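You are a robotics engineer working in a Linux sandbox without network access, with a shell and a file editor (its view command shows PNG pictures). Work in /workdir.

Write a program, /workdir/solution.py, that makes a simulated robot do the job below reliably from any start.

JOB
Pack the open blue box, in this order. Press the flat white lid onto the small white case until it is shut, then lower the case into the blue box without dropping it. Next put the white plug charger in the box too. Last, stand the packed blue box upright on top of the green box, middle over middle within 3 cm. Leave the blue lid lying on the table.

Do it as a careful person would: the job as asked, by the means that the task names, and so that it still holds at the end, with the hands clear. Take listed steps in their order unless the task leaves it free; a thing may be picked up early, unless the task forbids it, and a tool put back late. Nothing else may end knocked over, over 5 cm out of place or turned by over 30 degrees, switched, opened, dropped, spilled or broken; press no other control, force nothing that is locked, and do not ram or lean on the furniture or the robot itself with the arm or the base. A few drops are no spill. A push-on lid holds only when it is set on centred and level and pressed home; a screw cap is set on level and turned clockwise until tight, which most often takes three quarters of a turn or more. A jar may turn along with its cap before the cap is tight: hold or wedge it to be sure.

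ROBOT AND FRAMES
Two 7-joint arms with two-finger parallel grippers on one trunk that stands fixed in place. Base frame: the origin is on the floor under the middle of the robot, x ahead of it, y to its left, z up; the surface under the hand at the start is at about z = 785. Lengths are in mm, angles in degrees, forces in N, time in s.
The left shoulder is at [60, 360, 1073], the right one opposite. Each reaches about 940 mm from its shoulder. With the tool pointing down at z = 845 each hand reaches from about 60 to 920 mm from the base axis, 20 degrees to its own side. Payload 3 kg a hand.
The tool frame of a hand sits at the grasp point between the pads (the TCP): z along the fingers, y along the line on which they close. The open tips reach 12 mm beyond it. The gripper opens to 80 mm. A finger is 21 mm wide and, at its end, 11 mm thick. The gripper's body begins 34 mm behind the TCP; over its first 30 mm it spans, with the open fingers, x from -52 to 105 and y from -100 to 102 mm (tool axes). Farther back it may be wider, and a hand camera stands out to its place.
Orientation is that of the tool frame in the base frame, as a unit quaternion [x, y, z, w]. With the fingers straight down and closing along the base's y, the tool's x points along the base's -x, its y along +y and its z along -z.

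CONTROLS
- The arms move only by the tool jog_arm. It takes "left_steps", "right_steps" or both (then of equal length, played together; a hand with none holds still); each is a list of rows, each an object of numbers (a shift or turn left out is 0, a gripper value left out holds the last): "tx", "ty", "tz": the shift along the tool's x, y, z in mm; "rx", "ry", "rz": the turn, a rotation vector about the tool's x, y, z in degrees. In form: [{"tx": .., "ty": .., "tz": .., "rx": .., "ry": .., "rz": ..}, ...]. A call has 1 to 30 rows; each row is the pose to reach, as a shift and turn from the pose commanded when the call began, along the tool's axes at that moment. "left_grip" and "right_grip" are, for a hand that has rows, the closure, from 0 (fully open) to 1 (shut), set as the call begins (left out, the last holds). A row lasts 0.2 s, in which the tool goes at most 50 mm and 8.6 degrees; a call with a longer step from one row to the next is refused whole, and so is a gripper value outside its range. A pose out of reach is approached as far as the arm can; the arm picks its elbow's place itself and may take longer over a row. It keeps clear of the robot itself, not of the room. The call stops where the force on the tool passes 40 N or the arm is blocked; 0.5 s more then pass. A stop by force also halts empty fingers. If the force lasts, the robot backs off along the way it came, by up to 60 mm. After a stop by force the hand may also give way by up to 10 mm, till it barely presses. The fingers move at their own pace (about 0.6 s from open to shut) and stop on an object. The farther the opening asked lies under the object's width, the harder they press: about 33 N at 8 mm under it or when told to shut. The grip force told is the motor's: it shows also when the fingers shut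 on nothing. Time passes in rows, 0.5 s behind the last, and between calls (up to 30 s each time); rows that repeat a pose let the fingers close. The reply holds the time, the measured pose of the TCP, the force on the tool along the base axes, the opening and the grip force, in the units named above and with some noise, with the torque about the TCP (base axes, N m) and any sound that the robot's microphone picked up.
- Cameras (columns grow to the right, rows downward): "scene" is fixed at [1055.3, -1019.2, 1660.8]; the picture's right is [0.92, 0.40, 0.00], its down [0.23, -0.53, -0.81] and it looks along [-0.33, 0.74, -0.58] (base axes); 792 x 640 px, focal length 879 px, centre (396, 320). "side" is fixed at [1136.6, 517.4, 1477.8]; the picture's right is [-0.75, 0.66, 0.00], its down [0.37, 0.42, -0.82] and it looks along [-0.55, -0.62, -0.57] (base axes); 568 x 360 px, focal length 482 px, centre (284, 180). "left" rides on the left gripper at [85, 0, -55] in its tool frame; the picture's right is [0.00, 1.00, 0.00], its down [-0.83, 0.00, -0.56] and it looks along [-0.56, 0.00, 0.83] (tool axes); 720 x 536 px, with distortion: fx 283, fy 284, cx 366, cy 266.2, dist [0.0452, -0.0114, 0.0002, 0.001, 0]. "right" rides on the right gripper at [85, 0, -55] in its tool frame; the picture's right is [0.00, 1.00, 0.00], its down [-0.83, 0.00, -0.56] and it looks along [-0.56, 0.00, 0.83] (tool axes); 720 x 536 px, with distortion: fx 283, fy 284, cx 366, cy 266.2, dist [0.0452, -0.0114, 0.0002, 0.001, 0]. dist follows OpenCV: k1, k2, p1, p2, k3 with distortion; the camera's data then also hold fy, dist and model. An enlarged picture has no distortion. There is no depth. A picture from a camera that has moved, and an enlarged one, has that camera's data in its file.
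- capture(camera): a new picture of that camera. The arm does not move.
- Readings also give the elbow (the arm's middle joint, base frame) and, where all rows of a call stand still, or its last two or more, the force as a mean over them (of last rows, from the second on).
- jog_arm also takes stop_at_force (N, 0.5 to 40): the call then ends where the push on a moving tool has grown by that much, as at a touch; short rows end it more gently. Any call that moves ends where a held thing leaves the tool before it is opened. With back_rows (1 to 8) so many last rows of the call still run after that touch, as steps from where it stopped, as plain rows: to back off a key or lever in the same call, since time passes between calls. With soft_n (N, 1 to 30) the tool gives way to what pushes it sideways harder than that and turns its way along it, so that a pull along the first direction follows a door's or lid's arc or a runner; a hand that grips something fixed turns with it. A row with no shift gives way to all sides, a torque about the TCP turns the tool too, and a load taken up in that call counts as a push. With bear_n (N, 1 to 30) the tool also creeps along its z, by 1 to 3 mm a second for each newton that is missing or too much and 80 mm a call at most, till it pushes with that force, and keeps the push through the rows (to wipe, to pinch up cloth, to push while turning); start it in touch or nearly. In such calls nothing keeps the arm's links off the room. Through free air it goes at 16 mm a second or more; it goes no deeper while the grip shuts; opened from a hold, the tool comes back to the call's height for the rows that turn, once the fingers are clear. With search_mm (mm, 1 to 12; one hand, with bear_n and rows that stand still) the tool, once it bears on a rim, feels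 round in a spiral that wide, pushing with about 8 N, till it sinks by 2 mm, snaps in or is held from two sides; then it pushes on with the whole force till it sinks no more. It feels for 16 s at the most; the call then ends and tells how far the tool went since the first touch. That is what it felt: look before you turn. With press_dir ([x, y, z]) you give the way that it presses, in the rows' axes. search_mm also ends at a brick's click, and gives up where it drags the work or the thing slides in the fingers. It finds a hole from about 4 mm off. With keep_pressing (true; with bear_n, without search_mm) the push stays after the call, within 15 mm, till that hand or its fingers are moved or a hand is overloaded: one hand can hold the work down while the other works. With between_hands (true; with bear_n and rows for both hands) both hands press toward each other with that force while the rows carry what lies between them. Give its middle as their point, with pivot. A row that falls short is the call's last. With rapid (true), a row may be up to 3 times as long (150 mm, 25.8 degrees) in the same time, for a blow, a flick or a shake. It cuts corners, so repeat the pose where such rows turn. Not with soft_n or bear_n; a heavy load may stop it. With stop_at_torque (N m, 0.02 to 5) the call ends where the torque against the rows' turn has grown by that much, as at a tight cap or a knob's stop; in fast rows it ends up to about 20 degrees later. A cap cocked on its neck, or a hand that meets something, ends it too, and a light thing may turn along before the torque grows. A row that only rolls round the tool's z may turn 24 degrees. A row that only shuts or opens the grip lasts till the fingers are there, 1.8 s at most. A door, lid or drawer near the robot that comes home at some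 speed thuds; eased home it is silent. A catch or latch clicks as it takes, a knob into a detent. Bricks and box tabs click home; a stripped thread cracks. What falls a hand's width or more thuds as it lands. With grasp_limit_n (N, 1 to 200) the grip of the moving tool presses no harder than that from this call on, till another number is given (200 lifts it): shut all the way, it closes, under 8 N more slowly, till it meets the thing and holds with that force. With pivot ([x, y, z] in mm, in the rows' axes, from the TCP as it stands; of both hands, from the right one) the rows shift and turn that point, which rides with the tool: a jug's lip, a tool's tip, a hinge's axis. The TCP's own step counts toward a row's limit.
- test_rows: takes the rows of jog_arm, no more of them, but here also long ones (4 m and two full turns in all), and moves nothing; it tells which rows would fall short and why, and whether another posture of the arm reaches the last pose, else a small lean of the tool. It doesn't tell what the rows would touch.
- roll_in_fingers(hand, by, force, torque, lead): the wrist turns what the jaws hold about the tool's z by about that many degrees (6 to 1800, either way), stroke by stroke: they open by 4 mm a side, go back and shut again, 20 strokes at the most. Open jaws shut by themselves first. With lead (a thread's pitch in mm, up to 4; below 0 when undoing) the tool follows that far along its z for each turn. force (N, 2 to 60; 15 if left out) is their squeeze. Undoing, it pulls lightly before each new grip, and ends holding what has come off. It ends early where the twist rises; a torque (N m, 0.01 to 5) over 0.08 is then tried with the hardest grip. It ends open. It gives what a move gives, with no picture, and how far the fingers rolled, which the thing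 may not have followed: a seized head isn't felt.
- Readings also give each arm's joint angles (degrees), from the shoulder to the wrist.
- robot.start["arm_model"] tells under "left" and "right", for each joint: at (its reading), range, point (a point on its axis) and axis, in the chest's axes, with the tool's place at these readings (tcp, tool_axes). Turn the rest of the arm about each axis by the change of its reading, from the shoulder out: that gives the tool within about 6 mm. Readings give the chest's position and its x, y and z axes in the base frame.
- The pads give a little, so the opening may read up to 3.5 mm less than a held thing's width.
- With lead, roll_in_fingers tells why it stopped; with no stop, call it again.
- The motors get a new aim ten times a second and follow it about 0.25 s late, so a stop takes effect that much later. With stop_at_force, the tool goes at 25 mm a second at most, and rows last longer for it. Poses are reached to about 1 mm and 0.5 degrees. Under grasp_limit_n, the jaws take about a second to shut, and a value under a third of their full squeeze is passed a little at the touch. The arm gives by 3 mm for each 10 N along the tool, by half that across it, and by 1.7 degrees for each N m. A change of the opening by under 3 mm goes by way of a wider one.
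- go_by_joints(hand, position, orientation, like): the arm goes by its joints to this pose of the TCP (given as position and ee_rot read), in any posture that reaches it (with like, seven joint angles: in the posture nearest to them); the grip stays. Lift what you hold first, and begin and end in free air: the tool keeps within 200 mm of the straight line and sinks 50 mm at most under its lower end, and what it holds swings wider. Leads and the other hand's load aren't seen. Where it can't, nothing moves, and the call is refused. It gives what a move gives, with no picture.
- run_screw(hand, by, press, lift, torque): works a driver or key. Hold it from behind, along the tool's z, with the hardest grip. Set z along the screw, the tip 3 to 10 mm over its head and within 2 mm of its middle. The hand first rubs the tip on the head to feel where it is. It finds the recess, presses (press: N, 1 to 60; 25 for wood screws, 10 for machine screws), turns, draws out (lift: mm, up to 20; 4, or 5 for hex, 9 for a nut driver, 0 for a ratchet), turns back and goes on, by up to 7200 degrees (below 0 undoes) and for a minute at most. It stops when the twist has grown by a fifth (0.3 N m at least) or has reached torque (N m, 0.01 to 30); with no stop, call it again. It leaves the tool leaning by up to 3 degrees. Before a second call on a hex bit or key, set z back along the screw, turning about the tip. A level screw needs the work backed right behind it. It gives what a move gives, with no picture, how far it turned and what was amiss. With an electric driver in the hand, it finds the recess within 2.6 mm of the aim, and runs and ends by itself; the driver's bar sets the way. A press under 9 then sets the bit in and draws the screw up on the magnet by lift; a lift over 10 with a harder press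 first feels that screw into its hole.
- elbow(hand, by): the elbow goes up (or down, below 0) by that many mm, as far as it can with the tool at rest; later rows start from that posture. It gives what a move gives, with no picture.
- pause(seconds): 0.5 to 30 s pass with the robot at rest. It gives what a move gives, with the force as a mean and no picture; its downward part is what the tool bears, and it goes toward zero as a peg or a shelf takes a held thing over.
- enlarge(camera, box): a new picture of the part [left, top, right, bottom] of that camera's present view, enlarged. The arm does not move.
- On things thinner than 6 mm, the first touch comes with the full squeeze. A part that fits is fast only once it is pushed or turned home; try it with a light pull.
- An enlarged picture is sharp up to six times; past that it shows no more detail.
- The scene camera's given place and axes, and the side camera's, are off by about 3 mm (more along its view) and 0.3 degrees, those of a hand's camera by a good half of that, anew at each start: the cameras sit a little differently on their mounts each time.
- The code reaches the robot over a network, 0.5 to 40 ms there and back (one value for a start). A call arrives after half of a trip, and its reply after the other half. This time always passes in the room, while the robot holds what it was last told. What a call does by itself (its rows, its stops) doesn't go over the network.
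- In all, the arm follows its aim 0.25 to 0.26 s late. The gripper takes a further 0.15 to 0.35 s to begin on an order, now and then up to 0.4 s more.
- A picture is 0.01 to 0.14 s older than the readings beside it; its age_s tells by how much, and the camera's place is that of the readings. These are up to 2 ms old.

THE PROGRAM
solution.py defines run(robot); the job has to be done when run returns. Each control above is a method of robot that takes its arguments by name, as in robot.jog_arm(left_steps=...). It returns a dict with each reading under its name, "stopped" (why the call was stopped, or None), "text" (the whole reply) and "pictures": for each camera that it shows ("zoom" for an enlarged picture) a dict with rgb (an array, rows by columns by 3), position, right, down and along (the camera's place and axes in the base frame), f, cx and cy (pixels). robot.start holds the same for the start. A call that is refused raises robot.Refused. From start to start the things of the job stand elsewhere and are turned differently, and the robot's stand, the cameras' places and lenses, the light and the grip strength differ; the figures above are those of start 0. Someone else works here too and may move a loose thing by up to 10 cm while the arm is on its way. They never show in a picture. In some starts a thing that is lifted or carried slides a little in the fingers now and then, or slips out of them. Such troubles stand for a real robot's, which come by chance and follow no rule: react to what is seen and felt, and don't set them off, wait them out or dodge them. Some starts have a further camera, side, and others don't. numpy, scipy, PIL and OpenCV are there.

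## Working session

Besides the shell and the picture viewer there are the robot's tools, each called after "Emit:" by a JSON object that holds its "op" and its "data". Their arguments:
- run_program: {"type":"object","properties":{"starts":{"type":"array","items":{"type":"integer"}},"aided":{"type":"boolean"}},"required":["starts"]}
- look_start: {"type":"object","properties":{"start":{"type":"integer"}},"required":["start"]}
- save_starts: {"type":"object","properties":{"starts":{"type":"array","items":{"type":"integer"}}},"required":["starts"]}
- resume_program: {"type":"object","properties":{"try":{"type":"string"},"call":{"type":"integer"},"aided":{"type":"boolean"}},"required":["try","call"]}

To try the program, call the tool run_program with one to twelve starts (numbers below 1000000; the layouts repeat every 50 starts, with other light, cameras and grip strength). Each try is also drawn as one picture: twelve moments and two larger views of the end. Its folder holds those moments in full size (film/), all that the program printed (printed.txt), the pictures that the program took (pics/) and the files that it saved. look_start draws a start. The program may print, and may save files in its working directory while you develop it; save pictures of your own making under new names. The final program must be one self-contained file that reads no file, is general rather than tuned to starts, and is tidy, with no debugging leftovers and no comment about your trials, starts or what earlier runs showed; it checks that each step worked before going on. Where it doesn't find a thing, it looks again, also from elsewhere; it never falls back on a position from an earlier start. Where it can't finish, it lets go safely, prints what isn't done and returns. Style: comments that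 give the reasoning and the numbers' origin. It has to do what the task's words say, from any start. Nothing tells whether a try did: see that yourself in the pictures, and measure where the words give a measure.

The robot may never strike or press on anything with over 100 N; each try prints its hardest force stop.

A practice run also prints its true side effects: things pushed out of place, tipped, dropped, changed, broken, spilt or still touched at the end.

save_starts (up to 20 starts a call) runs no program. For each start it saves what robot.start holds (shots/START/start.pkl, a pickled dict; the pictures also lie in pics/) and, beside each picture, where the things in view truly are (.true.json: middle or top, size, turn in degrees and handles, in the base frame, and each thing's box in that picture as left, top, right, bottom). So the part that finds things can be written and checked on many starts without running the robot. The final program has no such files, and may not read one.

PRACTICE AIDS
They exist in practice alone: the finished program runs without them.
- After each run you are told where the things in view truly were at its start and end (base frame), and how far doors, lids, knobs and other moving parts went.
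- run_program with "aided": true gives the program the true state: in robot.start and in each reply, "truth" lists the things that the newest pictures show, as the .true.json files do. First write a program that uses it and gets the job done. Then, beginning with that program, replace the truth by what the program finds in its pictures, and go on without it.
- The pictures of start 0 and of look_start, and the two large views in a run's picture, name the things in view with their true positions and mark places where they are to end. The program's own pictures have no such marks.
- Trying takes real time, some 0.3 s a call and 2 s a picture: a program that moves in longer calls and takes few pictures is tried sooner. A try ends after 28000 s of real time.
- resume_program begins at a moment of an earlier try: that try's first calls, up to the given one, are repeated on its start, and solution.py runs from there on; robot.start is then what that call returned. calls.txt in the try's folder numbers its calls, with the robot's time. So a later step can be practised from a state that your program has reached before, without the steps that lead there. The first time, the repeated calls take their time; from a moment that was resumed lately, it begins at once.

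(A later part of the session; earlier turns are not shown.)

View /workdir/final_montage.png

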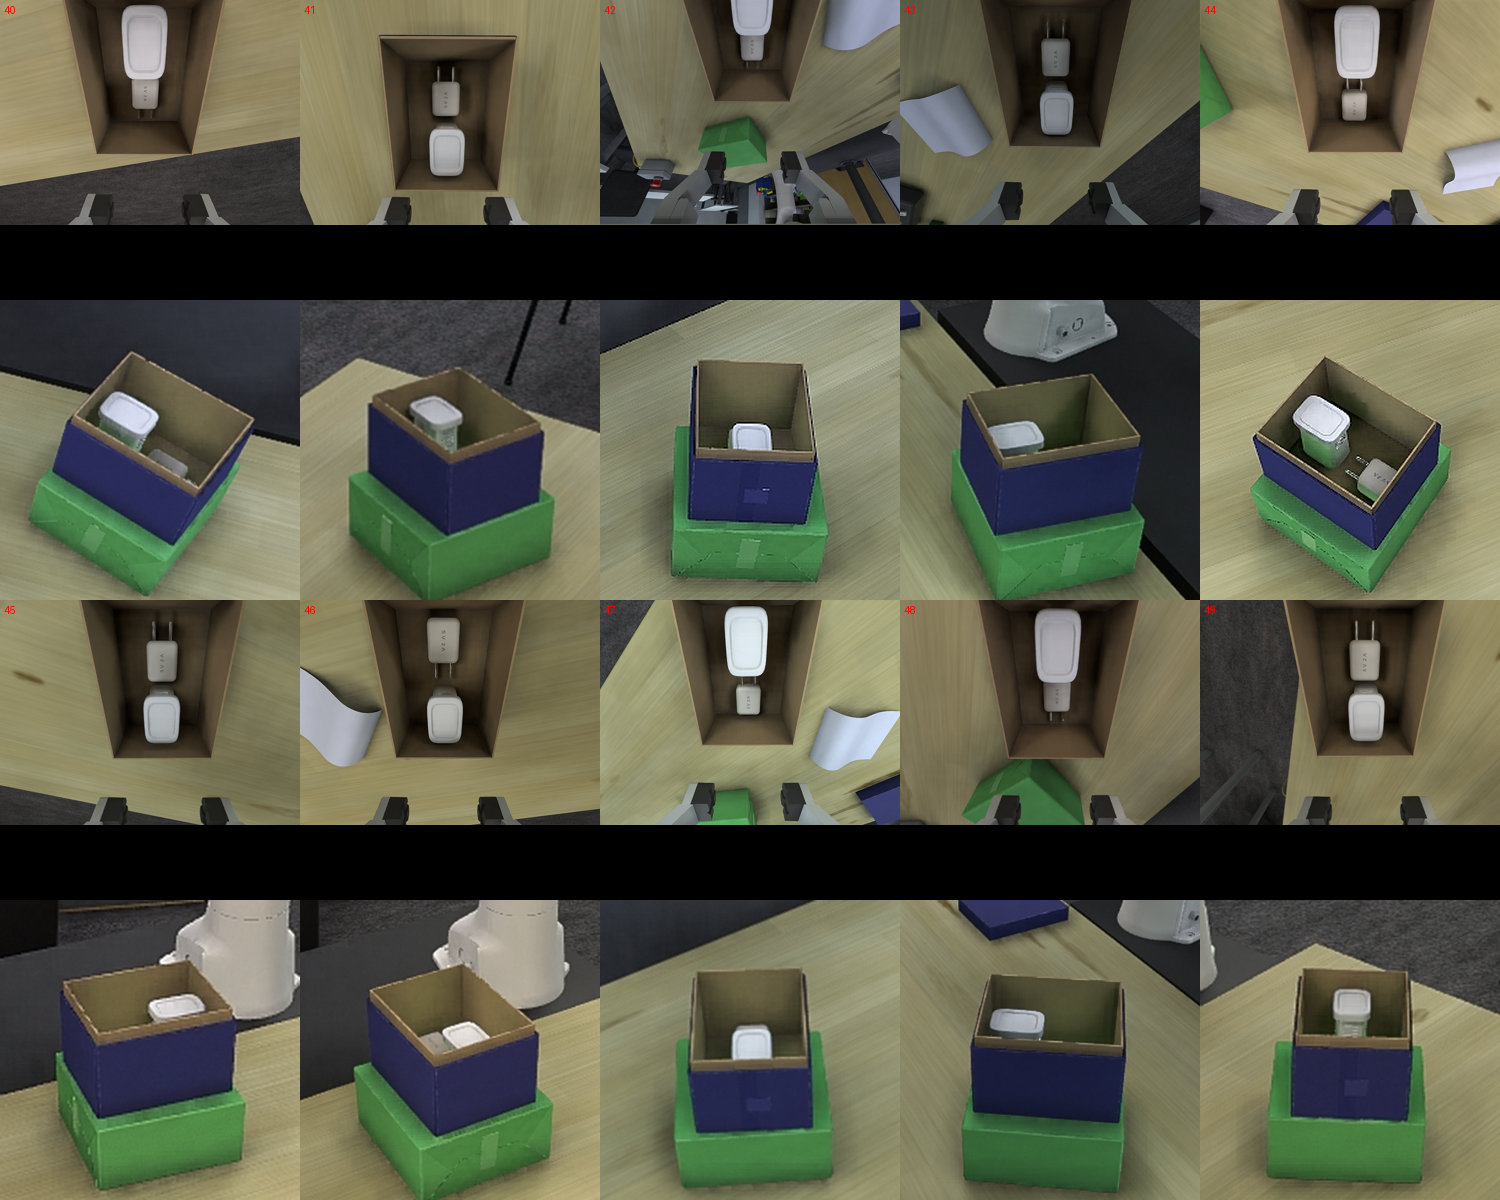

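Emit:
{"op": "run_program", "data": {"starts": [81200,17351,620402,3954,77755,120506,45857,909008,2659,333311]}}

```text
start 81200: the program ran to its end; ended at 243 s after 130 calls; force stops 0; side effects: none; picture: runs/038_start81200/film.png
truly, at the start (base frame, mm): small case middle [873.0, -48.0, 820.0], turned -126.0 degrees; box middle [751.0, -238.0, 833.0], turned 96.0 degrees; plug charger middle [884.0, -295.0, 797.0], turned 103.0 degrees; box middle [562.0, 169.0, 824.0], turned -145.0 degrees; stop button middle [844.0, 358.0, 884.0], slid to 0.0 (shut 0.0, open 6.0); curled paper middle [630.0, -489.0, 803.0]; box lid middle [370.0, -472.0, 798.0], turned 90.0 degrees; stop button box middle [877.0, 372.0, 827.0], turned 24.0 degrees; small case lid middle [870.0, 78.0, 790.0], turned 90.0 degrees
truly, at the end (base frame, mm): small case middle [590.0, 192.0, 903.0], turned -145.0 degrees; box middle [561.0, 171.0, 912.0], turned 125.0 degrees; plug charger middle [538.0, 155.0, 880.0], turned 35.0 degrees; box middle [562.0, 169.0, 824.0], turned -145.0 degrees; box lid middle [370.0, -472.0, 798.0], turned 90.0 degrees; small case lid middle [590.0, 192.0, 938.0], turned 35.0 degrees; curled paper middle [630.0, -489.0, 803.0]
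truly, parts that move: stop button slides from 0 (shut) to 6 (open) mm: 0 at the start, 0 to 0 on the way, 0 at the end; right table drawer slides from 0 (shut) to 340 (open) mm: 0 at the start, 0 to 0 on the way, 0 at the end; middle table drawer slides from 0 (shut) to 340 (open) mm: 0 at the start, 0 to 0 on the way, 0 at the end
Done.

start 17351: the program ran to its end; ended at 230 s after 132 calls; force stops 0; side effects: none; picture: runs/038_start17351/film.png
truly, at the start (base frame, mm): small case middle [901.0, -190.0, 820.0], turned -3.0 degrees; box middle [678.0, -323.0, 833.0], turned -48.0 degrees; plug charger middle [887.0, -435.0, 797.0], turned 77.0 degrees; box middle [435.0, -282.0, 824.0], turned -125.0 degrees; box lid middle [320.0, -570.0, 798.0], turned 90.0 degrees; curled paper middle [580.0, -539.0, 803.0]
truly, at the end (base frame, mm): small case middle [457.0, -250.0, 903.0], turned 55.0 degrees; box middle [437.0, -279.0, 912.0], turned -36.0 degrees; plug charger middle [419.0, -303.0, 880.0], turned 54.0 degrees; box middle [435.0, -282.0, 824.0], turned -125.0 degrees; small case lid middle [457.0, -250.0, 938.0], turned 54.0 degrees; box lid middle [320.0, -570.0, 798.0], turned 90.0 degrees; curled paper middle [580.0, -539.0, 803.0]
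truly, parts that move: right table drawer slides from 0 (shut) to 340 (open) mm: 0 at the start, 0 to 0 on the way, 0 at the end; stop button slides from 0 (shut) to 6 (open) mm: 0 at the start, 0 to 0 on the way, 0 at the end; middle table drawer slides from 0 (shut) to 340 (open) mm: 0 at the start, 0 to 0 on the way, 0 at the end
Done.

start 620402: the program ran to its end; ended at 170 s after 99 calls; force stops 0; side effects: none; picture: runs/038_start620402/film.png
truly, at the start (base frame, mm): small case middle [682.0, 26.0, 820.0], turned -119.0 degrees; box middle [795.0, -392.0, 833.0], turned 88.0 degrees; plug charger middle [675.0, -96.0, 797.0], turned -107.0 degrees; box middle [419.0, -183.0, 824.0], turned 5.0 degrees; curled paper middle [580.0, -489.0, 803.0]; box lid middle [320.0, -533.0, 798.0], turned 90.0 degrees
truly, at the end (base frame, mm): small case middle [385.0, -187.0, 903.0], turned -175.0 degrees; box middle [420.0, -183.0, 912.0], turned 96.0 degrees; plug charger middle [452.0, -180.0, 880.0], turned -175.0 degrees; box middle [419.0, -183.0, 824.0], turned 5.0 degrees; box lid middle [320.0, -533.0, 798.0], turned 90.0 degrees; small case lid middle [385.0, -187.0, 938.0], turned -174.0 degrees; curled paper middle [580.0, -489.0, 803.0]; turntable switch middle [545.0, -765.0, 835.0], turned to -9.0 degrees (shut -9.0, open 9.0)
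truly, parts that move: turntable switch turns from -9 (shut) to 9 (open) degrees: -9 at the start, -9 to -9 on the way, -9 at the end; right table drawer slides from 0 (shut) to 340 (open) mm: 0 at the start, 0 to 0 on the way, 0 at the end; stop button slides from 0 (shut) to 6 (open) mm: 0 at the start, 0 to 0 on the way, 0 at the end; middle table drawer slides from 0 (shut) to 340 (open) mm: 0 at the start, 0 to 0 on the way, 0 at the end
Done.

start 3954: the program ran to its end; ended at 176 s after 108 calls; force stops 0; side effects: none; picture: runs/038_start3954/film.png
truly, at the start (base frame, mm): small case middle [743.0, 255.0, 820.0], turned -44.0 degrees; box middle [619.0, -153.0, 833.0], turned 26.0 degrees; plug charger middle [593.0, -15.0, 797.0], turned -13.0 degrees; box middle [442.0, 180.0, 824.0], turned 161.0 degrees; stop button middle [794.0, 358.0, 884.0], slid to 0.0 (shut 0.0, open 6.0); stop button box middle [827.0, 372.0, 827.0], turned 24.0 degrees; small case lid middle [820.0, 116.0, 790.0], turned 90.0 degrees
truly, at the end (base frame, mm): small case middle [406.0, 190.0, 903.0], turned -18.0 degrees; box middle [439.0, 180.0, 912.0], turned 72.0 degrees; plug charger middle [466.0, 172.0, 880.0], turned -18.0 degrees; box middle [442.0, 180.0, 824.0], turned 161.0 degrees; box lid middle [320.0, -434.0, 798.0], turned 90.0 degrees; small case lid middle [406.0, 190.0, 938.0], turned 162.0 degrees; curled paper middle [580.0, -489.0, 803.0]; turntable switch middle [545.0, -765.0, 835.0], turned to -9.0 degrees (shut -9.0, open 9.0)
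truly, parts that move: stop button slides from 0 (shut) to 6 (open) mm: 0 at the start, 0 to 0 on the way, 0 at the end; turntable switch turns from -9 (shut) to 9 (open) degrees: -9 at the start, -9 to -9 on the way, -9 at the end; right table drawer slides from 0 (shut) to 340 (open) mm: 0 at the start, 0 to 0 on the way, 0 at the end; middle table drawer slides from 0 (shut) to 340 (open) mm: 0 at the start, 0 to 0 on the way, 0 at the end
Done.

start 77755: the program ran to its end; ended at 135 s after 82 calls; force stops 0; side effects: none; picture: runs/038_start77755/film.png
truly, at the start (base frame, mm): small case middle [769.0, 67.0, 820.0], turned 102.0 degrees; box middle [622.0, -178.0, 833.0], turned 143.0 degrees; plug charger middle [803.0, -91.0, 797.0], turned 172.0 degrees; box middle [430.0, 69.0, 824.0], turned 124.0 degrees; box lid middle [367.0, -350.0, 798.0], turned 90.0 degrees; stop button middle [794.0, 358.0, 884.0], slid to 0.0 (shut 0.0, open 6.0); curled paper middle [580.0, -489.0, 803.0]
truly, at the end (base frame, mm): small case middle [408.0, 100.0, 903.0], turned 124.0 degrees; box middle [427.0, 71.0, 912.0], turned -146.0 degrees; plug charger middle [443.0, 49.0, 880.0], turned -57.0 degrees; box middle [430.0, 69.0, 824.0], turned 124.0 degrees; box lid middle [367.0, -350.0, 798.0], turned 90.0 degrees; curled paper middle [580.0, -489.0, 803.0]; small case lid middle [408.0, 100.0, 938.0], turned 124.0 degrees; turntable switch middle [545.0, -765.0, 835.0], turned to -9.0 degrees (shut -9.0, open 9.0)
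truly, parts that move: stop button slides from 0 (shut) to 6 (open) mm: 0 at the start, 0 to 0 on the way, 0 at the end; turntable switch turns from -9 (shut) to 9 (open) degrees: -9 at the start, -9 to -9 on the way, -9 at the end; right table drawer slides from 0 (shut) to 340 (open) mm: 0 at the start, 0 to 0 on the way, 0 at the end; middle table drawer slides from 0 (shut) to 340 (open) mm: 0 at the start, 0 to 0 on the way, 0 at the end
Done.

start 120506: the program ran to its end; ended at 167 s after 98 calls; force stops 0; side effects: none; picture: runs/038_start120506/film.png
truly, at the start (base frame, mm): small case middle [809.0, -190.0, 820.0], turned -102.0 degrees; box middle [534.0, -309.0, 833.0], turned 100.0 degrees; plug charger middle [728.0, 103.0, 797.0], turned 105.0 degrees; box middle [445.0, 44.0, 824.0], turned 99.0 degrees; curled paper middle [580.0, -489.0, 803.0]; box lid middle [320.0, -429.0, 798.0], turned 90.0 degrees
truly, at the end (base frame, mm): small case middle [410.0, 39.0, 903.0], turned -170.0 degrees; box middle [445.0, 45.0, 912.0], turned 99.0 degrees; plug charger middle [476.0, 50.0, 880.0], turned -171.0 degrees; box middle [445.0, 44.0, 824.0], turned 99.0 degrees; box lid middle [320.0, -429.0, 798.0], turned 90.0 degrees; curled paper middle [580.0, -489.0, 803.0]; turntable switch middle [546.0, -765.0, 835.0], turned to -9.0 degrees (shut -9.0, open 9.0)
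truly, parts that move: right table drawer slides from 0 (shut) to 340 (open) mm: 0 at the start, 0 to 0 on the way, 0 at the end; middle table drawer slides from 0 (shut) to 340 (open) mm: 0 at the start, 0 to 0 on the way, 0 at the end; turntable switch turns from -9 (shut) to 9 (open) degrees: -9 at the start, -9 to -9 on the way, -9 at the end; stop button slides from 0 (shut) to 6 (open) mm: 0 at the start, 0 to 0 on the way, 0 at the end
Done.

start 45857: the program ran to its end; ended at 141 s after 86 calls; force stops 0; side effects: none; picture: runs/038_start45857/film.png
truly, at the start (base frame, mm): small case middle [683.0, 120.0, 820.0], turned -120.0 degrees; box middle [511.0, -215.0, 833.0], turned 43.0 degrees; plug charger middle [746.0, -299.0, 797.0], turned -93.0 degrees; box middle [425.0, 329.0, 824.0], turned -8.0 degrees; curled paper middle [580.0, -439.0, 803.0]; box lid middle [320.0, -385.0, 798.0], turned 90.0 degrees; stop button middle [794.0, 408.0, 884.0], slid to 0.0 (shut 0.0, open 6.0); small case lid middle [820.0, 165.0, 790.0], turned 90.0 degrees
truly, at the end (base frame, mm): small case middle [393.0, 336.0, 903.0], turned 172.0 degrees; box middle [428.0, 330.0, 912.0], turned 82.0 degrees; plug charger middle [456.0, 326.0, 880.0], turned -8.0 degrees; box middle [425.0, 329.0, 824.0], turned -8.0 degrees; small case lid middle [393.0, 336.0, 938.0], turned -8.0 degrees; box lid middle [320.0, -385.0, 798.0], turned 90.0 degrees; curled paper middle [580.0, -439.0, 803.0]; turntable switch middle [546.0, -715.0, 835.0], turned to -9.0 degrees (shut -9.0, open 9.0); turntable platter middle [410.0, -780.0, 837.0], turned to -0.0 degrees (shut 0.0, open 360.0); scan turntable middle [435.0, -780.0, 809.0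], turned 90.0 degrees
truly, parts that move: stop button slides from 0 (shut) to 6 (open) mm: 0 at the start, 0 to 0 on the way, 0 at the end; turntable switch turns from -9 (shut) to 9 (open) degrees: -9 at the start, -9 to -9 on the way, -9 at the end; turntable platter turns from 0 (shut) to 360 (open) degrees: -0 at the start, -0 to -0 on the way, -0 at the end; right table drawer slides from 0 (shut) to 340 (open) mm: 0 at the start, 0 to 0 on the way, 0 at the end; middle table drawer slides from 0 (shut) to 340 (open) mm: 0 at the start, 0 to 0 on the way, 0 at the end
Done.

start 909008: the program ran to its end; ended at 195 s after 110 calls; force stops 0; side effects: none; picture: runs/038_start909008/film.png
truly, at the start (base frame, mm): small case middle [884.0, 187.0, 820.0], turned 17.0 degrees; box middle [600.0, -173.0, 833.0], turned 166.0 degrees; plug charger middle [746.0, 128.0, 797.0], turned -70.0 degrees; box middle [495.0, 374.0, 824.0], turned -115.0 degrees; box lid middle [320.0, -314.0, 798.0], turned 90.0 degrees; stop button middle [794.0, 358.0, 884.0], slid to 0.0 (shut 0.0, open 6.0); curled paper middle [580.0, -489.0, 803.0]
truly, at the end (base frame, mm): small case middle [465.0, 390.0, 903.0], turned 153.0 degrees; box middle [497.0, 375.0, 912.0], turned -116.0 degrees; plug charger middle [524.0, 363.0, 880.0], turned -25.0 degrees; box middle [495.0, 374.0, 824.0], turned -115.0 degrees; small case lid middle [465.0, 390.0, 938.0], turned 154.0 degrees; box lid middle [320.0, -314.0, 798.0], turned 90.0 degrees; curled paper middle [580.0, -489.0, 803.0]; turntable switch middle [545.0, -765.0, 835.0], turned to -9.0 degrees (shut -9.0, open 9.0)
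truly, parts that move: stop button slides from 0 (shut) to 6 (open) mm: 0 at the start, 0 to 0 on the way, 0 at the end; turntable switch turns from -9 (shut) to 9 (open) degrees: -9 at the start, -9 to -9 on the way, -9 at the end; right table drawer slides from 0 (shut) to 340 (open) mm: 0 at the start, 0 to 0 on the way, 0 at the end; middle table drawer slides from 0 (shut) to 340 (open) mm: 0 at the start, 0 to 0 on the way, 0 at the end
Setback: the charger is not where it was
Done.

start 2659: the program ran to its end; ended at 201 s after 113 calls; force stops 0; side effects: none; picture: runs/038_start2659/film.png
truly, at the start (base frame, mm): small case middle [636.0, -41.0, 820.0], turned -54.0 degrees; box middle [663.0, -355.0, 833.0], turned 123.0 degrees; plug charger middle [864.0, -159.0, 797.0], turned -64.0 degrees; box middle [536.0, 106.0, 824.0], turned 168.0 degrees; box lid middle [378.0, -400.0, 798.0], turned 90.0 degrees; stop button middle [794.0, 308.0, 884.0], slid to 0.0 (shut 0.0, open 6.0)
truly, at the end (base frame, mm): small case middle [524.0, 74.0, 903.0], turned -102.0 degrees; box middle [533.0, 108.0, 912.0], turned 168.0 degrees; plug charger middle [540.0, 140.0, 880.0], turned -103.0 degrees; box middle [536.0, 106.0, 824.0], turned 168.0 degrees; box lid middle [378.0, -400.0, 798.0], turned 90.0 degrees; curled paper middle [580.0, -539.0, 803.0]
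truly, parts that move: stop button slides from 0 (shut) to 6 (open) mm: 0 at the start, 0 to 0 on the way, 0 at the end; right table drawer slides from 0 (shut) to 340 (open) mm: 0 at the start, 0 to 0 on the way, 0 at the end; middle table drawer slides from 0 (shut) to 340 (open) mm: 0 at the start, 0 to 0 on the way, 0 at the end; turntable switch turns from -9 (shut) to 9 (open) degrees: -9 at the start, -9 to -9 on the way, -9 at the end
Done.

start 333311: the program ran to its end; ended at 181 s after 98 calls; force stops 0; side effects: none; picture: runs/038_start333311/film.png
truly, at the start (base frame, mm): small case middle [726.0, 344.0, 820.0], turned 65.0 degrees; box middle [599.0, -161.0, 833.0], turned 115.0 degrees; plug charger middle [745.0, 31.0, 797.0], turned -111.0 degrees; box middle [480.0, 156.0, 824.0], turned -78.0 degrees; stop button middle [844.0, 358.0, 884.0], slid to 0.0 (shut 0.0, open 6.0); box lid middle [370.0, -311.0, 798.0], turned 90.0 degrees; stop button box middle [877.0, 372.0, 827.0], turned 24.0 degrees
truly, at the end (base frame, mm): small case middle [515.0, 165.0, 903.0], turned 14.0 degrees; box middle [480.0, 157.0, 912.0], turned 103.0 degrees; plug charger middle [453.0, 150.0, 880.0], turned -168.0 degrees; box middle [480.0, 156.0, 824.0], turned -78.0 degrees; box lid middle [370.0, -311.0, 798.0], turned 90.0 degrees; small case lid middle [515.0, 165.0, 938.0], turned 13.0 degrees; curled paper middle [630.0, -489.0, 803.0]
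truly, parts that move: stop button slides from 0 (shut) to 6 (open) mm: 0 at the start, 0 to 0 on the way, 0 at the end; right table drawer slides from 0 (shut) to 340 (open) mm: 0 at the start, 0 to 0 on the way, 0 at the end; middle table drawer slides from 0 (shut) to 340 (open) mm: 0 at the start, 0 to 0 on the way, 0 at the end
Done.
```

Emit:
{"op": "run_program", "data": {"starts": [5563,71014,204818,9369,615020,38871,1472,850123,66625]}}

```text
start 5563: the program ran to its end; ended at 166 s after 97 calls; force stops 0; side effects: none; picture: runs/039_start5563/film.png
truly, at the start (base frame, mm): small case middle [683.0, -108.0, 820.0], turned 97.0 degrees; box middle [541.0, -175.0, 833.0], turned -32.0 degrees; plug charger middle [715.0, -11.0, 797.0], turned -130.0 degrees; box middle [465.0, 228.0, 824.0], turned 82.0 degrees; stop button middle [794.0, 358.0, 884.0], slid to 0.0 (shut 0.0, open 6.0); curled paper middle [580.0, -489.0, 803.0]; small case lid middle [820.0, 84.0, 790.0], turned 90.0 degrees
truly, at the end (base frame, mm): small case middle [470.0, 264.0, 903.0], turned 82.0 degrees; box middle [466.0, 227.0, 912.0], turned -8.0 degrees; plug charger middle [459.0, 200.0, 880.0], turned -97.0 degrees; box middle [465.0, 228.0, 824.0], turned 82.0 degrees; small case lid middle [470.0, 264.0, 938.0], turned 82.0 degrees; box lid middle [320.0, -466.0, 798.0], turned 90.0 degrees; curled paper middle [580.0, -489.0, 803.0]; turntable switch middle [545.0, -765.0, 835.0], turned to -9.0 degrees (shut -9.0, open 9.0)
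truly, parts that move: stop button slides from 0 (shut) to 6 (open) mm: 0 at the start, 0 to 0 on the way, 0 at the end; right table drawer slides from 0 (shut) to 340 (open) mm: 0 at the start, 0 to 0 on the way, 0 at the end; middle table drawer slides from 0 (shut) to 340 (open) mm: 0 at the start, 0 to 0 on the way, 0 at the end; turntable switch turns from -9 (shut) to 9 (open) degrees: -9 at the start, -9 to -9 on the way, -9 at the end
Done.

start 71014: the program ran to its end; ended at 247 s after 128 calls; force stops 0; side effects: none; picture: runs/039_start71014/film.png
truly, at the start (base frame, mm): small case middle [900.0, -8.0, 820.0], turned 98.0 degrees; box middle [716.0, -94.0, 833.0], turned 66.0 degrees; plug charger middle [782.0, -345.0, 797.0], turned -83.0 degrees; box middle [410.0, 122.0, 824.0], turned -125.0 degrees; stop button middle [844.0, 308.0, 884.0], slid to 0.0 (shut 0.0, open 6.0); box lid middle [370.0, -465.0, 798.0], turned 90.0 degrees
truly, at the end (base frame, mm): small case middle [442.0, 106.0, 903.0], turned 145.0 degrees; box middle [412.0, 125.0, 912.0], turned 55.0 degrees; plug charger middle [386.0, 143.0, 880.0], turned -34.0 degrees; box middle [410.0, 122.0, 824.0], turned -125.0 degrees; box lid middle [370.0, -465.0, 798.0], turned 90.0 degrees; curled paper middle [630.0, -539.0, 803.0]; small case lid middle [442.0, 106.0, 938.0], turned -35.0 degrees
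truly, parts that move: stop button slides from 0 (shut) to 6 (open) mm: 0 at the start, 0 to 0 on the way, 0 at the end; right table drawer slides from 0 (shut) to 340 (open) mm: 0 at the start, 0 to 0 on the way, 0 at the end; middle table drawer slides from 0 (shut) to 340 (open) mm: 0 at the start, 0 to 0 on the way, 0 at the end
Done.

start 204818: the program ran to its end; ended at 172 s after 103 calls; force stops 0; side effects: none; picture: runs/039_start204818/film.png
truly, at the start (base frame, mm): small case middle [795.0, 227.0, 820.0], turned -180.0 degrees; box middle [573.0, -169.0, 833.0], turned 37.0 degrees; plug charger middle [823.0, -174.0, 797.0], turned -119.0 degrees; box middle [495.0, 329.0, 824.0], turned 82.0 degrees; curled paper middle [580.0, -439.0, 803.0]; box lid middle [320.0, -393.0, 798.0], turned 90.0 degrees; stop button middle [794.0, 408.0, 884.0], slid to 0.0 (shut 0.0, open 6.0)
truly, at the end (base frame, mm): small case middle [461.0, 337.0, 903.0], turned 173.0 degrees; box middle [496.0, 333.0, 912.0], turned 83.0 degrees; plug charger middle [524.0, 330.0, 880.0], turned -7.0 degrees; box middle [495.0, 329.0, 824.0], turned 82.0 degrees; small case lid middle [461.0, 337.0, 938.0], turned 173.0 degrees; box lid middle [320.0, -393.0, 798.0], turned 90.0 degrees; curled paper middle [580.0, -439.0, 803.0]; turntable switch middle [546.0, -715.0, 835.0], turned to -9.0 degrees (shut -9.0, open 9.0); turntable platter middle [410.0, -780.0, 837.0], turned to -0.0 degrees (shut 0.0, open 360.0); scan turntable middle [435.0, -780.0, 809.0], turned 90.0 degrees
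truly, parts that move: stop button slides from 0 (shut) to 6 (open) mm: 0 at the start, 0 to 0 on the way, 0 at the end; turntable switch turns from -9 (shut) to 9 (open) degrees: -9 at the start, -9 to -9 on the way, -9 at the end; turntable platter turns from 0 (shut) to 360 (open) degrees: -0 at the start, -0 to -0 on the way, -0 at the end; middle table drawer slides from 0 (shut) to 340 (open) mm: 0 at the start, 0 to 0 on the way, 0 at the end
Done.

start 9369: the program ran to its end; ended at 146 s after 83 calls; force stops 0; side effects: none; picture: runs/039_start9369/film.png
truly, at the start (base frame, mm): small case middle [716.0, 110.0, 820.0], turned -151.0 degrees; box middle [564.0, 206.0, 833.0], turned 25.0 degrees; plug charger middle [377.0, -26.0, 797.0], turned -169.0 degrees; box middle [757.0, -223.0, 824.0], turned -3.0 degrees; curled paper middle [670.0, 439.0, 803.0]; stop button middle [456.0, -408.0, 884.0], slid to 0.0 (shut 0.0, open 6.0); small case lid middle [430.0, -97.0, 790.0], turned -90.0 degrees
truly, at the end (base frame, mm): small case middle [760.0, -189.0, 903.0], turned -94.0 degrees; box middle [758.0, -222.0, 912.0], turned -4.0 degrees; plug charger middle [755.0, -256.0, 880.0], turned 86.0 degrees; box middle [757.0, -223.0, 824.0], turned -3.0 degrees; stop button middle [456.0, -408.0, 884.0], slid to 0.0 (shut 0.0, open 6.0); stop button box middle [423.0, -422.0, 827.0], turned -156.0 degrees; curled paper middle [670.0, 439.0, 803.0]
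truly, parts that move: stop button slides from 0 (shut) to 6 (open) mm: 0 at the start, 0 to 0 on the way, 0 at the end; right table drawer slides from 0 (shut) to 340 (open) mm: 0 at the start, 0 to 0 on the way, 0 at the end; middle table drawer slides from 0 (shut) to 340 (open) mm: 0 at the start, 0 to 0 on the way, 0 at the end
Done.

start 615020: the program ran to its end; ended at 165 s after 95 calls; force stops 0; side effects: none; picture: runs/039_start615020/film.png
truly, at the start (base frame, mm): small case middle [802.0, -280.0, 820.0], turned -26.0 degrees; box middle [659.0, -324.0, 833.0], turned -94.0 degrees; plug charger middle [873.0, -167.0, 797.0], turned 21.0 degrees; box middle [393.0, -150.0, 824.0], turned 56.0 degrees; box lid middle [320.0, -509.0, 798.0], turned 90.0 degrees; curled paper middle [580.0, -489.0, 803.0]; small case lid middle [820.0, 41.0, 790.0], turned 90.0 degrees; stop button middle [794.0, 358.0, 884.0], slid to 0.0 (shut 0.0, open 6.0)
truly, at the end (base frame, mm): small case middle [415.0, -118.0, 903.0], turned 55.0 degrees; box middle [396.0, -147.0, 912.0], turned -35.0 degrees; plug charger middle [379.0, -170.0, 880.0], turned 55.0 degrees; box middle [393.0, -150.0, 824.0], turned 56.0 degrees; box lid middle [320.0, -509.0, 798.0], turned 90.0 degrees; curled paper middle [580.0, -489.0, 803.0]; small case lid middle [415.0, -118.0, 938.0], turned 55.0 degrees; turntable switch middle [546.0, -765.0, 835.0], turned to -9.0 degrees (shut -9.0, open 9.0)
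truly, parts that move: stop button slides from 0 (shut) to 6 (open) mm: 0 at the start, 0 to 0 on the way, 0 at the end; turntable switch turns from -9 (shut) to 9 (open) degrees: -9 at the start, -9 to -9 on the way, -9 at the end; right table drawer slides from 0 (shut) to 340 (open) mm: 0 at the start, 0 to 0 on the way, 0 at the end; middle table drawer slides from 0 (shut) to 340 (open) mm: 0 at the start, 0 to 0 on the way, 0 at the end
Done.

start 38871: the program ran to its end; ended at 138 s after 82 calls; force stops 0; side effects: none; picture: runs/039_start38871/film.png
truly, at the start (base frame, mm): small case middle [697.0, -55.0, 820.0], turned 176.0 degrees; box middle [600.0, -189.0, 833.0], turned -120.0 degrees; plug charger middle [861.0, -159.0, 797.0], turned 29.0 degrees; box middle [314.0, -66.0, 824.0], turned -173.0 degrees; stop button middle [794.0, 308.0, 884.0], slid to 0.0 (shut 0.0, open 6.0); curled paper middle [580.0, -539.0, 803.0]; box lid middle [280.0, -400.0, 798.0], turned 90.0 degrees; small case lid middle [780.0, 150.0, 790.0], turned 90.0 degrees; stop button box middle [827.0, 322.0, 827.0], turned 24.0 degrees
truly, at the end (base frame, mm): small case middle [282.0, -67.0, 903.0], turned -174.0 degrees; box middle [316.0, -63.0, 912.0], turned -85.0 degrees; plug charger middle [347.0, -60.0, 880.0], turned 5.0 degrees; box middle [314.0, -66.0, 824.0], turned -173.0 degrees; box lid middle [280.0, -400.0, 798.0], turned 90.0 degrees; curled paper middle [580.0, -539.0, 803.0]
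truly, parts that move: stop button slides from 0 (shut) to 6 (open) mm: 0 at the start, 0 to 0 on the way, 0 at the end; right table drawer slides from 0 (shut) to 340 (open) mm: 0 at the start, 0 to 0 on the way, 0 at the end; middle table drawer slides from 0 (shut) to 340 (open) mm: 0 at the start, 0 to 0 on the way, 0 at the end
Done.

start 1472: the program ran to its end; ended at 160 s after 96 calls; force stops 0; side effects: none; picture: runs/039_start1472/film.png
truly, at the start (base frame, mm): small case middle [774.0, 181.0, 820.0], turned -67.0 degrees; box middle [467.0, -219.0, 833.0], turned 131.0 degrees; plug charger middle [803.0, -223.0, 797.0], turned 154.0 degrees; box middle [387.0, 29.0, 824.0], turned 116.0 degrees; curled paper middle [580.0, -489.0, 803.0]; stop button middle [794.0, 358.0, 884.0], slid to 0.0 (shut 0.0, open 6.0); box lid middle [320.0, -485.0, 798.0], turned 90.0 degrees
truly, at the end (base frame, mm): small case middle [370.0, 64.0, 903.0], turned -65.0 degrees; box middle [385.0, 33.0, 912.0], turned -154.0 degrees; plug charger middle [398.0, 7.0, 880.0], turned -64.0 degrees; box middle [387.0, 29.0, 824.0], turned 116.0 degrees; box lid middle [320.0, -485.0, 798.0], turned 90.0 degrees; curled paper middle [580.0, -489.0, 803.0]; turntable switch middle [545.0, -765.0, 835.0], turned to -9.0 degrees (shut -9.0, open 9.0)
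truly, parts that move: stop button slides from 0 (shut) to 6 (open) mm: 0 at the start, 0 to 0 on the way, 0 at the end; turntable switch turns from -9 (shut) to 9 (open) degrees: -9 at the start, -9 to -9 on the way, -9 at the end; right table drawer slides from 0 (shut) to 340 (open) mm: 0 at the start, 0 to 0 on the way, 0 at the end; middle table drawer slides from 0 (shut) to 340 (open) mm: 0 at the start, 0 to 0 on the way, 0 at the end
Done.

start 850123: the program ran to its end; ended at 131 s after 79 calls; force stops 0; side effects: none; picture: runs/039_start850123/film.png
truly, at the start (base frame, mm): small case middle [667.0, 302.0, 820.0], turned -133.0 degrees; box middle [640.0, -108.0, 833.0], turned -60.0 degrees; plug charger middle [813.0, 119.0, 797.0], turned -58.0 degrees; box middle [500.0, 301.0, 824.0], turned 179.0 degrees; stop button middle [794.0, 408.0, 884.0], slid to 0.0 (shut 0.0, open 6.0); box lid middle [320.0, -258.0, 798.0], turned 90.0 degrees; stop button box middle [827.0, 423.0, 827.0], turned 24.0 degrees; curled paper middle [580.0, -439.0, 803.0]
truly, at the end (base frame, mm): small case middle [503.0, 336.0, 903.0], turned -92.0 degrees; box middle [502.0, 302.0, 912.0], turned -2.0 degrees; plug charger middle [500.0, 270.0, 880.0], turned -93.0 degrees; box middle [500.0, 301.0, 824.0], turned 179.0 degrees; small case lid middle [503.0, 336.0, 938.0], turned 88.0 degrees; curled paper middle [580.0, -439.0, 803.0]; box lid middle [320.0, -258.0, 798.0], turned 90.0 degrees; turntable switch middle [546.0, -715.0, 835.0], turned to -9.0 degrees (shut -9.0, open 9.0); turntable platter middle [410.0, -780.0, 837.0], turned to -0.0 degrees (shut 0.0, open 360.0); scan turntable middle [435.0, -780.0,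 809.0], turned 90.0 degrees
truly, parts that move: stop button slides from 0 (shut) to 6 (open) mm: 0 at the start, 0 to 0 on the way, 0 at the end; turntable switch turns from -9 (shut) to 9 (open) degrees: -9 at the start, -9 to -9 on the way, -9 at the end; turntable platter turns from 0 (shut) to 360 (open) degrees: -0 at the start, -0 to -0 on the way, -0 at the end; right table drawer slides from 0 (shut) to 340 (open) mm: 0 at the start, 0 to 0 on the way, 0 at the end; middle table drawer slides from 0 (shut) to 340 (open) mm: 0 at the start, 0 to 0 on the way, 0 at the end
Done.

start 66625: the program ran to its end; ended at 179 s after 117 calls; force stops 0; side effects: none; picture: runs/039_start66625/film.png
truly, at the start (base frame, mm): small case middle [400.0, -167.0, 820.0], turned -36.0 degrees; box middle [632.0, 154.0, 833.0], turned 172.0 degrees; plug charger middle [594.0, -193.0, 797.0], turned -160.0 degrees; box middle [779.0, -467.0, 824.0], turned -62.0 degrees; stop button middle [506.0, -458.0, 884.0], slid to 0.0 (shut 0.0, open 6.0); stop button box middle [473.0, -472.0, 827.0], turned -156.0 degrees; small case lid middle [442.0, -300.0, 790.0], turned -90.0 degrees
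truly, at the end (base frame, mm): small case middle [746.0, -481.0, 903.0], turned -153.0 degrees; box middle [777.0, -466.0, 912.0], turned 116.0 degrees; plug charger middle [804.0, -451.0, 880.0], turned -153.0 degrees; box middle [779.0, -467.0, 824.0], turned -62.0 degrees; stop button middle [506.0, -458.0, 884.0], slid to 0.0 (shut 0.0, open 6.0); stop button box middle [473.0, -472.0, 827.0], turned -156.0 degrees; small case lid middle [746.0, -481.0, 938.0], turned -154.0 degrees
truly, parts that move: stop button slides from 0 (shut) to 6 (open) mm: 0 at the start, 0 to 0 on the way, 0 at the end; right table drawer slides from 0 (shut) to 340 (open) mm: 0 at the start, 0 to 0 on the way, 0 at the end; middle table drawer slides from 0 (shut) to 340 (open) mm: 0 at the start, 0 to 0 on the way, 0 at the end
Setback: the fingers missed the charger
Done.
```

View /workdir/runs/038_start909008/film.png

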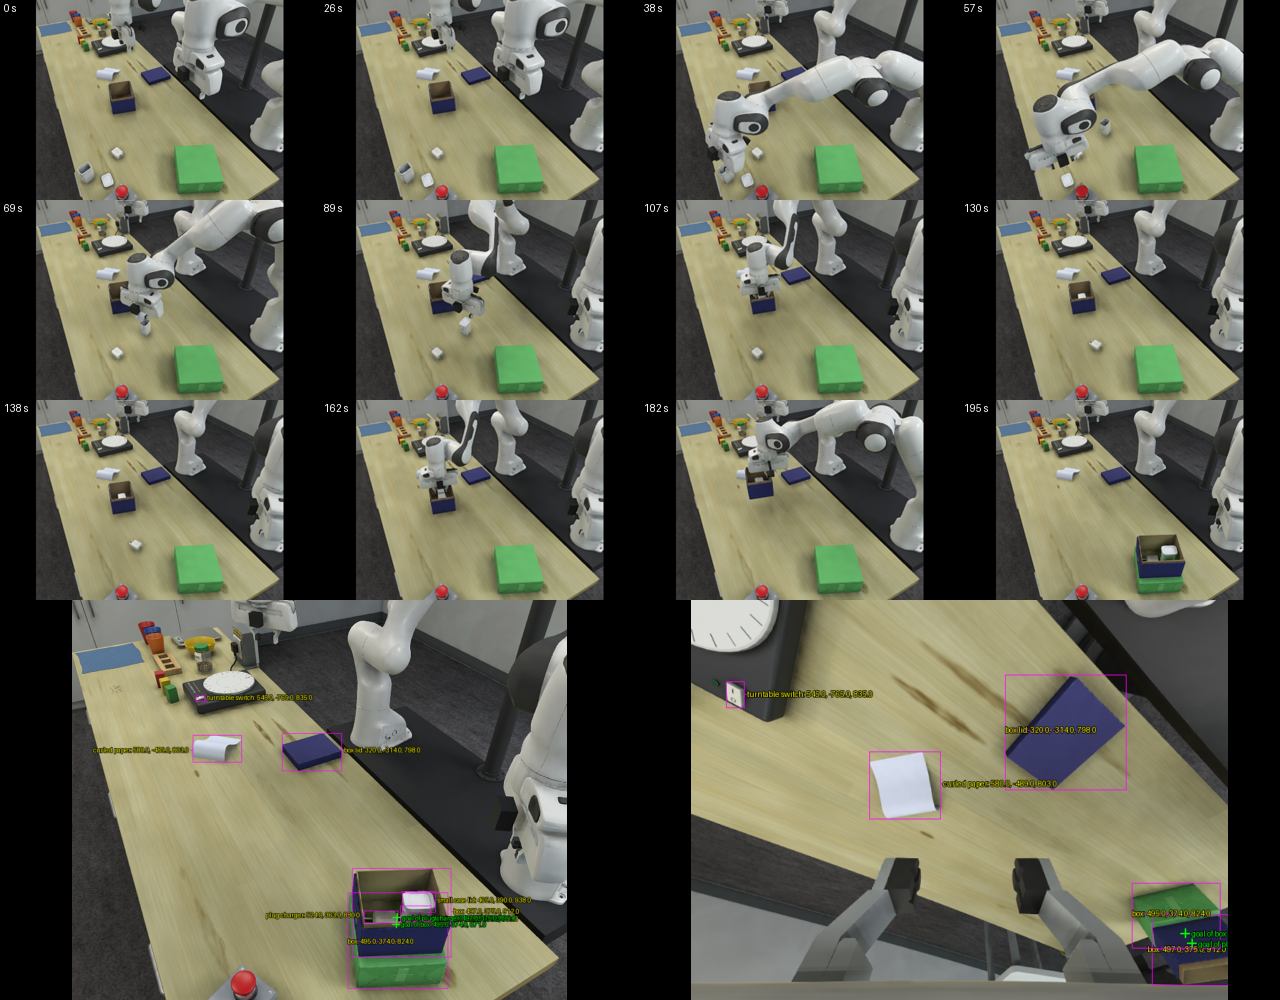

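```bash
cd /workdir && d=runs/039_start66625; ls $d/pics | grep png | tr '\n' ' '; echo; cat $d/calls.txt | awk '{printf "%s:%s:%s ", $1,$2,$4}'; python - <<'E'
import glob
from PIL import Image, ImageDraw
fs=sorted(glob.glob('/workdir/runs/039_start66625/pics/*.png'))
fs=[f for f in fs if 'zoom' in f or 'scene' in f]
fs=fs[-18:]
W=260
out=Image.new('RGB',(6*W,3*210))
for k,f in enumerate(fs):
    a=Image.open(f).convert('RGB'); a.thumbnail((W,210))
    out.paste(a,((k%6)*W,(k//6)*210)); ImageDraw.Draw(out).text(((k%6)*W+3,(k//6)*210+3),f.split('/')[-1],fill=(255,0,0))
out.save('/workdir/m66625.png')
E
```

```text
000_left.png 000_right.png 000_scene.png 000_side.png 001_zoom.png 003_zoom.png 005_zoom.png 014_zoom.png 021_zoom.png 022_zoom.png 028_zoom.png 029_zoom.png 035_zoom.png 036_zoom.png 042_zoom.png 043_zoom.png 054_zoom.png 062_zoom.png 063_zoom.png 070_zoom.png 071_zoom.png 080_zoom.png 090_scene.png 091_right.png 092_left.png 093_side.png 094_zoom.png 100_zoom.png 108_zoom.png 109_zoom.png 110_zoom.png 117_zoom.png 118_zoom.png 121_zoom.png 129_scene.png 130_left.png 131_side.png 139_scene.png 140_right.png 141_left.png 142_side.png 
1:9.8:enlarge 2:15.2:enlarge 3:20.4:enlarge 4:22.8:jog_arm 5:25.3:go_by_joints 6:27.2:jog_arm 7:30.2:jog_arm 8:32.6:jog_arm 9:32.6:enlarge 10:33.5:jog_arm 11:35.6:jog_arm 12:37.5:jog_arm 13:38.8:jog_arm 14:40.9:jog_arm 15:40.9:enlarge 16:41.0:enlarge 17:41.9:jog_arm 18:43.7:jog_arm 19:44.6:jog_arm 20:45.6:jog_arm 21:45.6:enlarge 22:45.7:enlarge 23:46.8:jog_arm 24:48.7:jog_arm 25:49.6:jog_arm 26:50.5:jog_arm 27:50.5:enlarge 28:51.0:enlarge 29:52.0:jog_arm 30:54.2:jog_arm 31:55.1:jog_arm 32:56.1:jog_arm 33:56.1:enlarge 34:56.5:enlarge 35:57.6:jog_arm 36:60.5:jog_arm 37:62.4:jog_arm 38:63.1:jog_arm 39:64.8:jog_arm 40:65.7:jog_arm 41:67.6:jog_arm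 42:68.3:jog_arm 43:68.3:enlarge 44:69.2:jog_arm 45:71.3:jog_arm 46:73.4:jog_arm 47:75.0:jog_arm 48:78.7:jog_arm 49:78.7:enlarge 50:78.8:enlarge 51:79.9:jog_arm 52:86.8:jog_arm 53:88.5:jog_arm 54:89.6:jog_arm 55:90.7:jog_arm 56:90.7:enlarge 57:90.9:enlarge 58:92.2:jog_arm 59:95.6:go_by_joints 60:97.5:jog_arm 61:101.5:jog_arm 62:104.2:jog_arm 63:104.2:enlarge 64:105.3:jog_arm 65:107.4:jog_arm 66:109.6:jog_arm 67:111.7:jog_arm 68:112.6:jog_arm 69:114.4:jog_arm 70:118.3:go_by_joints 71:118.3:capture 72:118.4:capture 73:118.4:capture 74:118.5:capture 75:124.3:enlarge 76:127.2:jog_arm 77:129.5:jog_arm 78:130.2:jog_arm 79:133.3:jog_arm 80:133.3:enlarge 81:134.2:jog_arm 82:136.3:jog_arm 83:138.2:jog_arm 84:139.8:jog_arm 85:143.7:jog_arm 86:143.7:enlarge 87:143.8:enlarge 88:144.0:enlarge 89:145.6:jog_arm 90:148.7:jog_arm 91:150.6:jog_arm 92:151.5:jog_arm 93:152.6:jog_arm 94:152.6:enlarge 95:152.7:enlarge 96:154.8:jog_arm 97:156.1:jog_arm 98:156.1:enlarge 99:156.9:jog_arm 100:159.0:jog_arm 101:161.0:jog_arm 102:162.5:jog_arm 103:167.0:jog_arm 104:168.6:jog_arm 105:168.6:capture 106:168.6:capture 107:168.7:capture 108:169.8:jog_arm 109:172.6:jog_arm 110:174.3:jog_arm 111:175.2:jog_arm 112:176.3:jog_arm 113:178.9:go_by_joints 114:178.9:capture 115:179.0:capture 116:179.1:capture 117:179.2:capture 
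```

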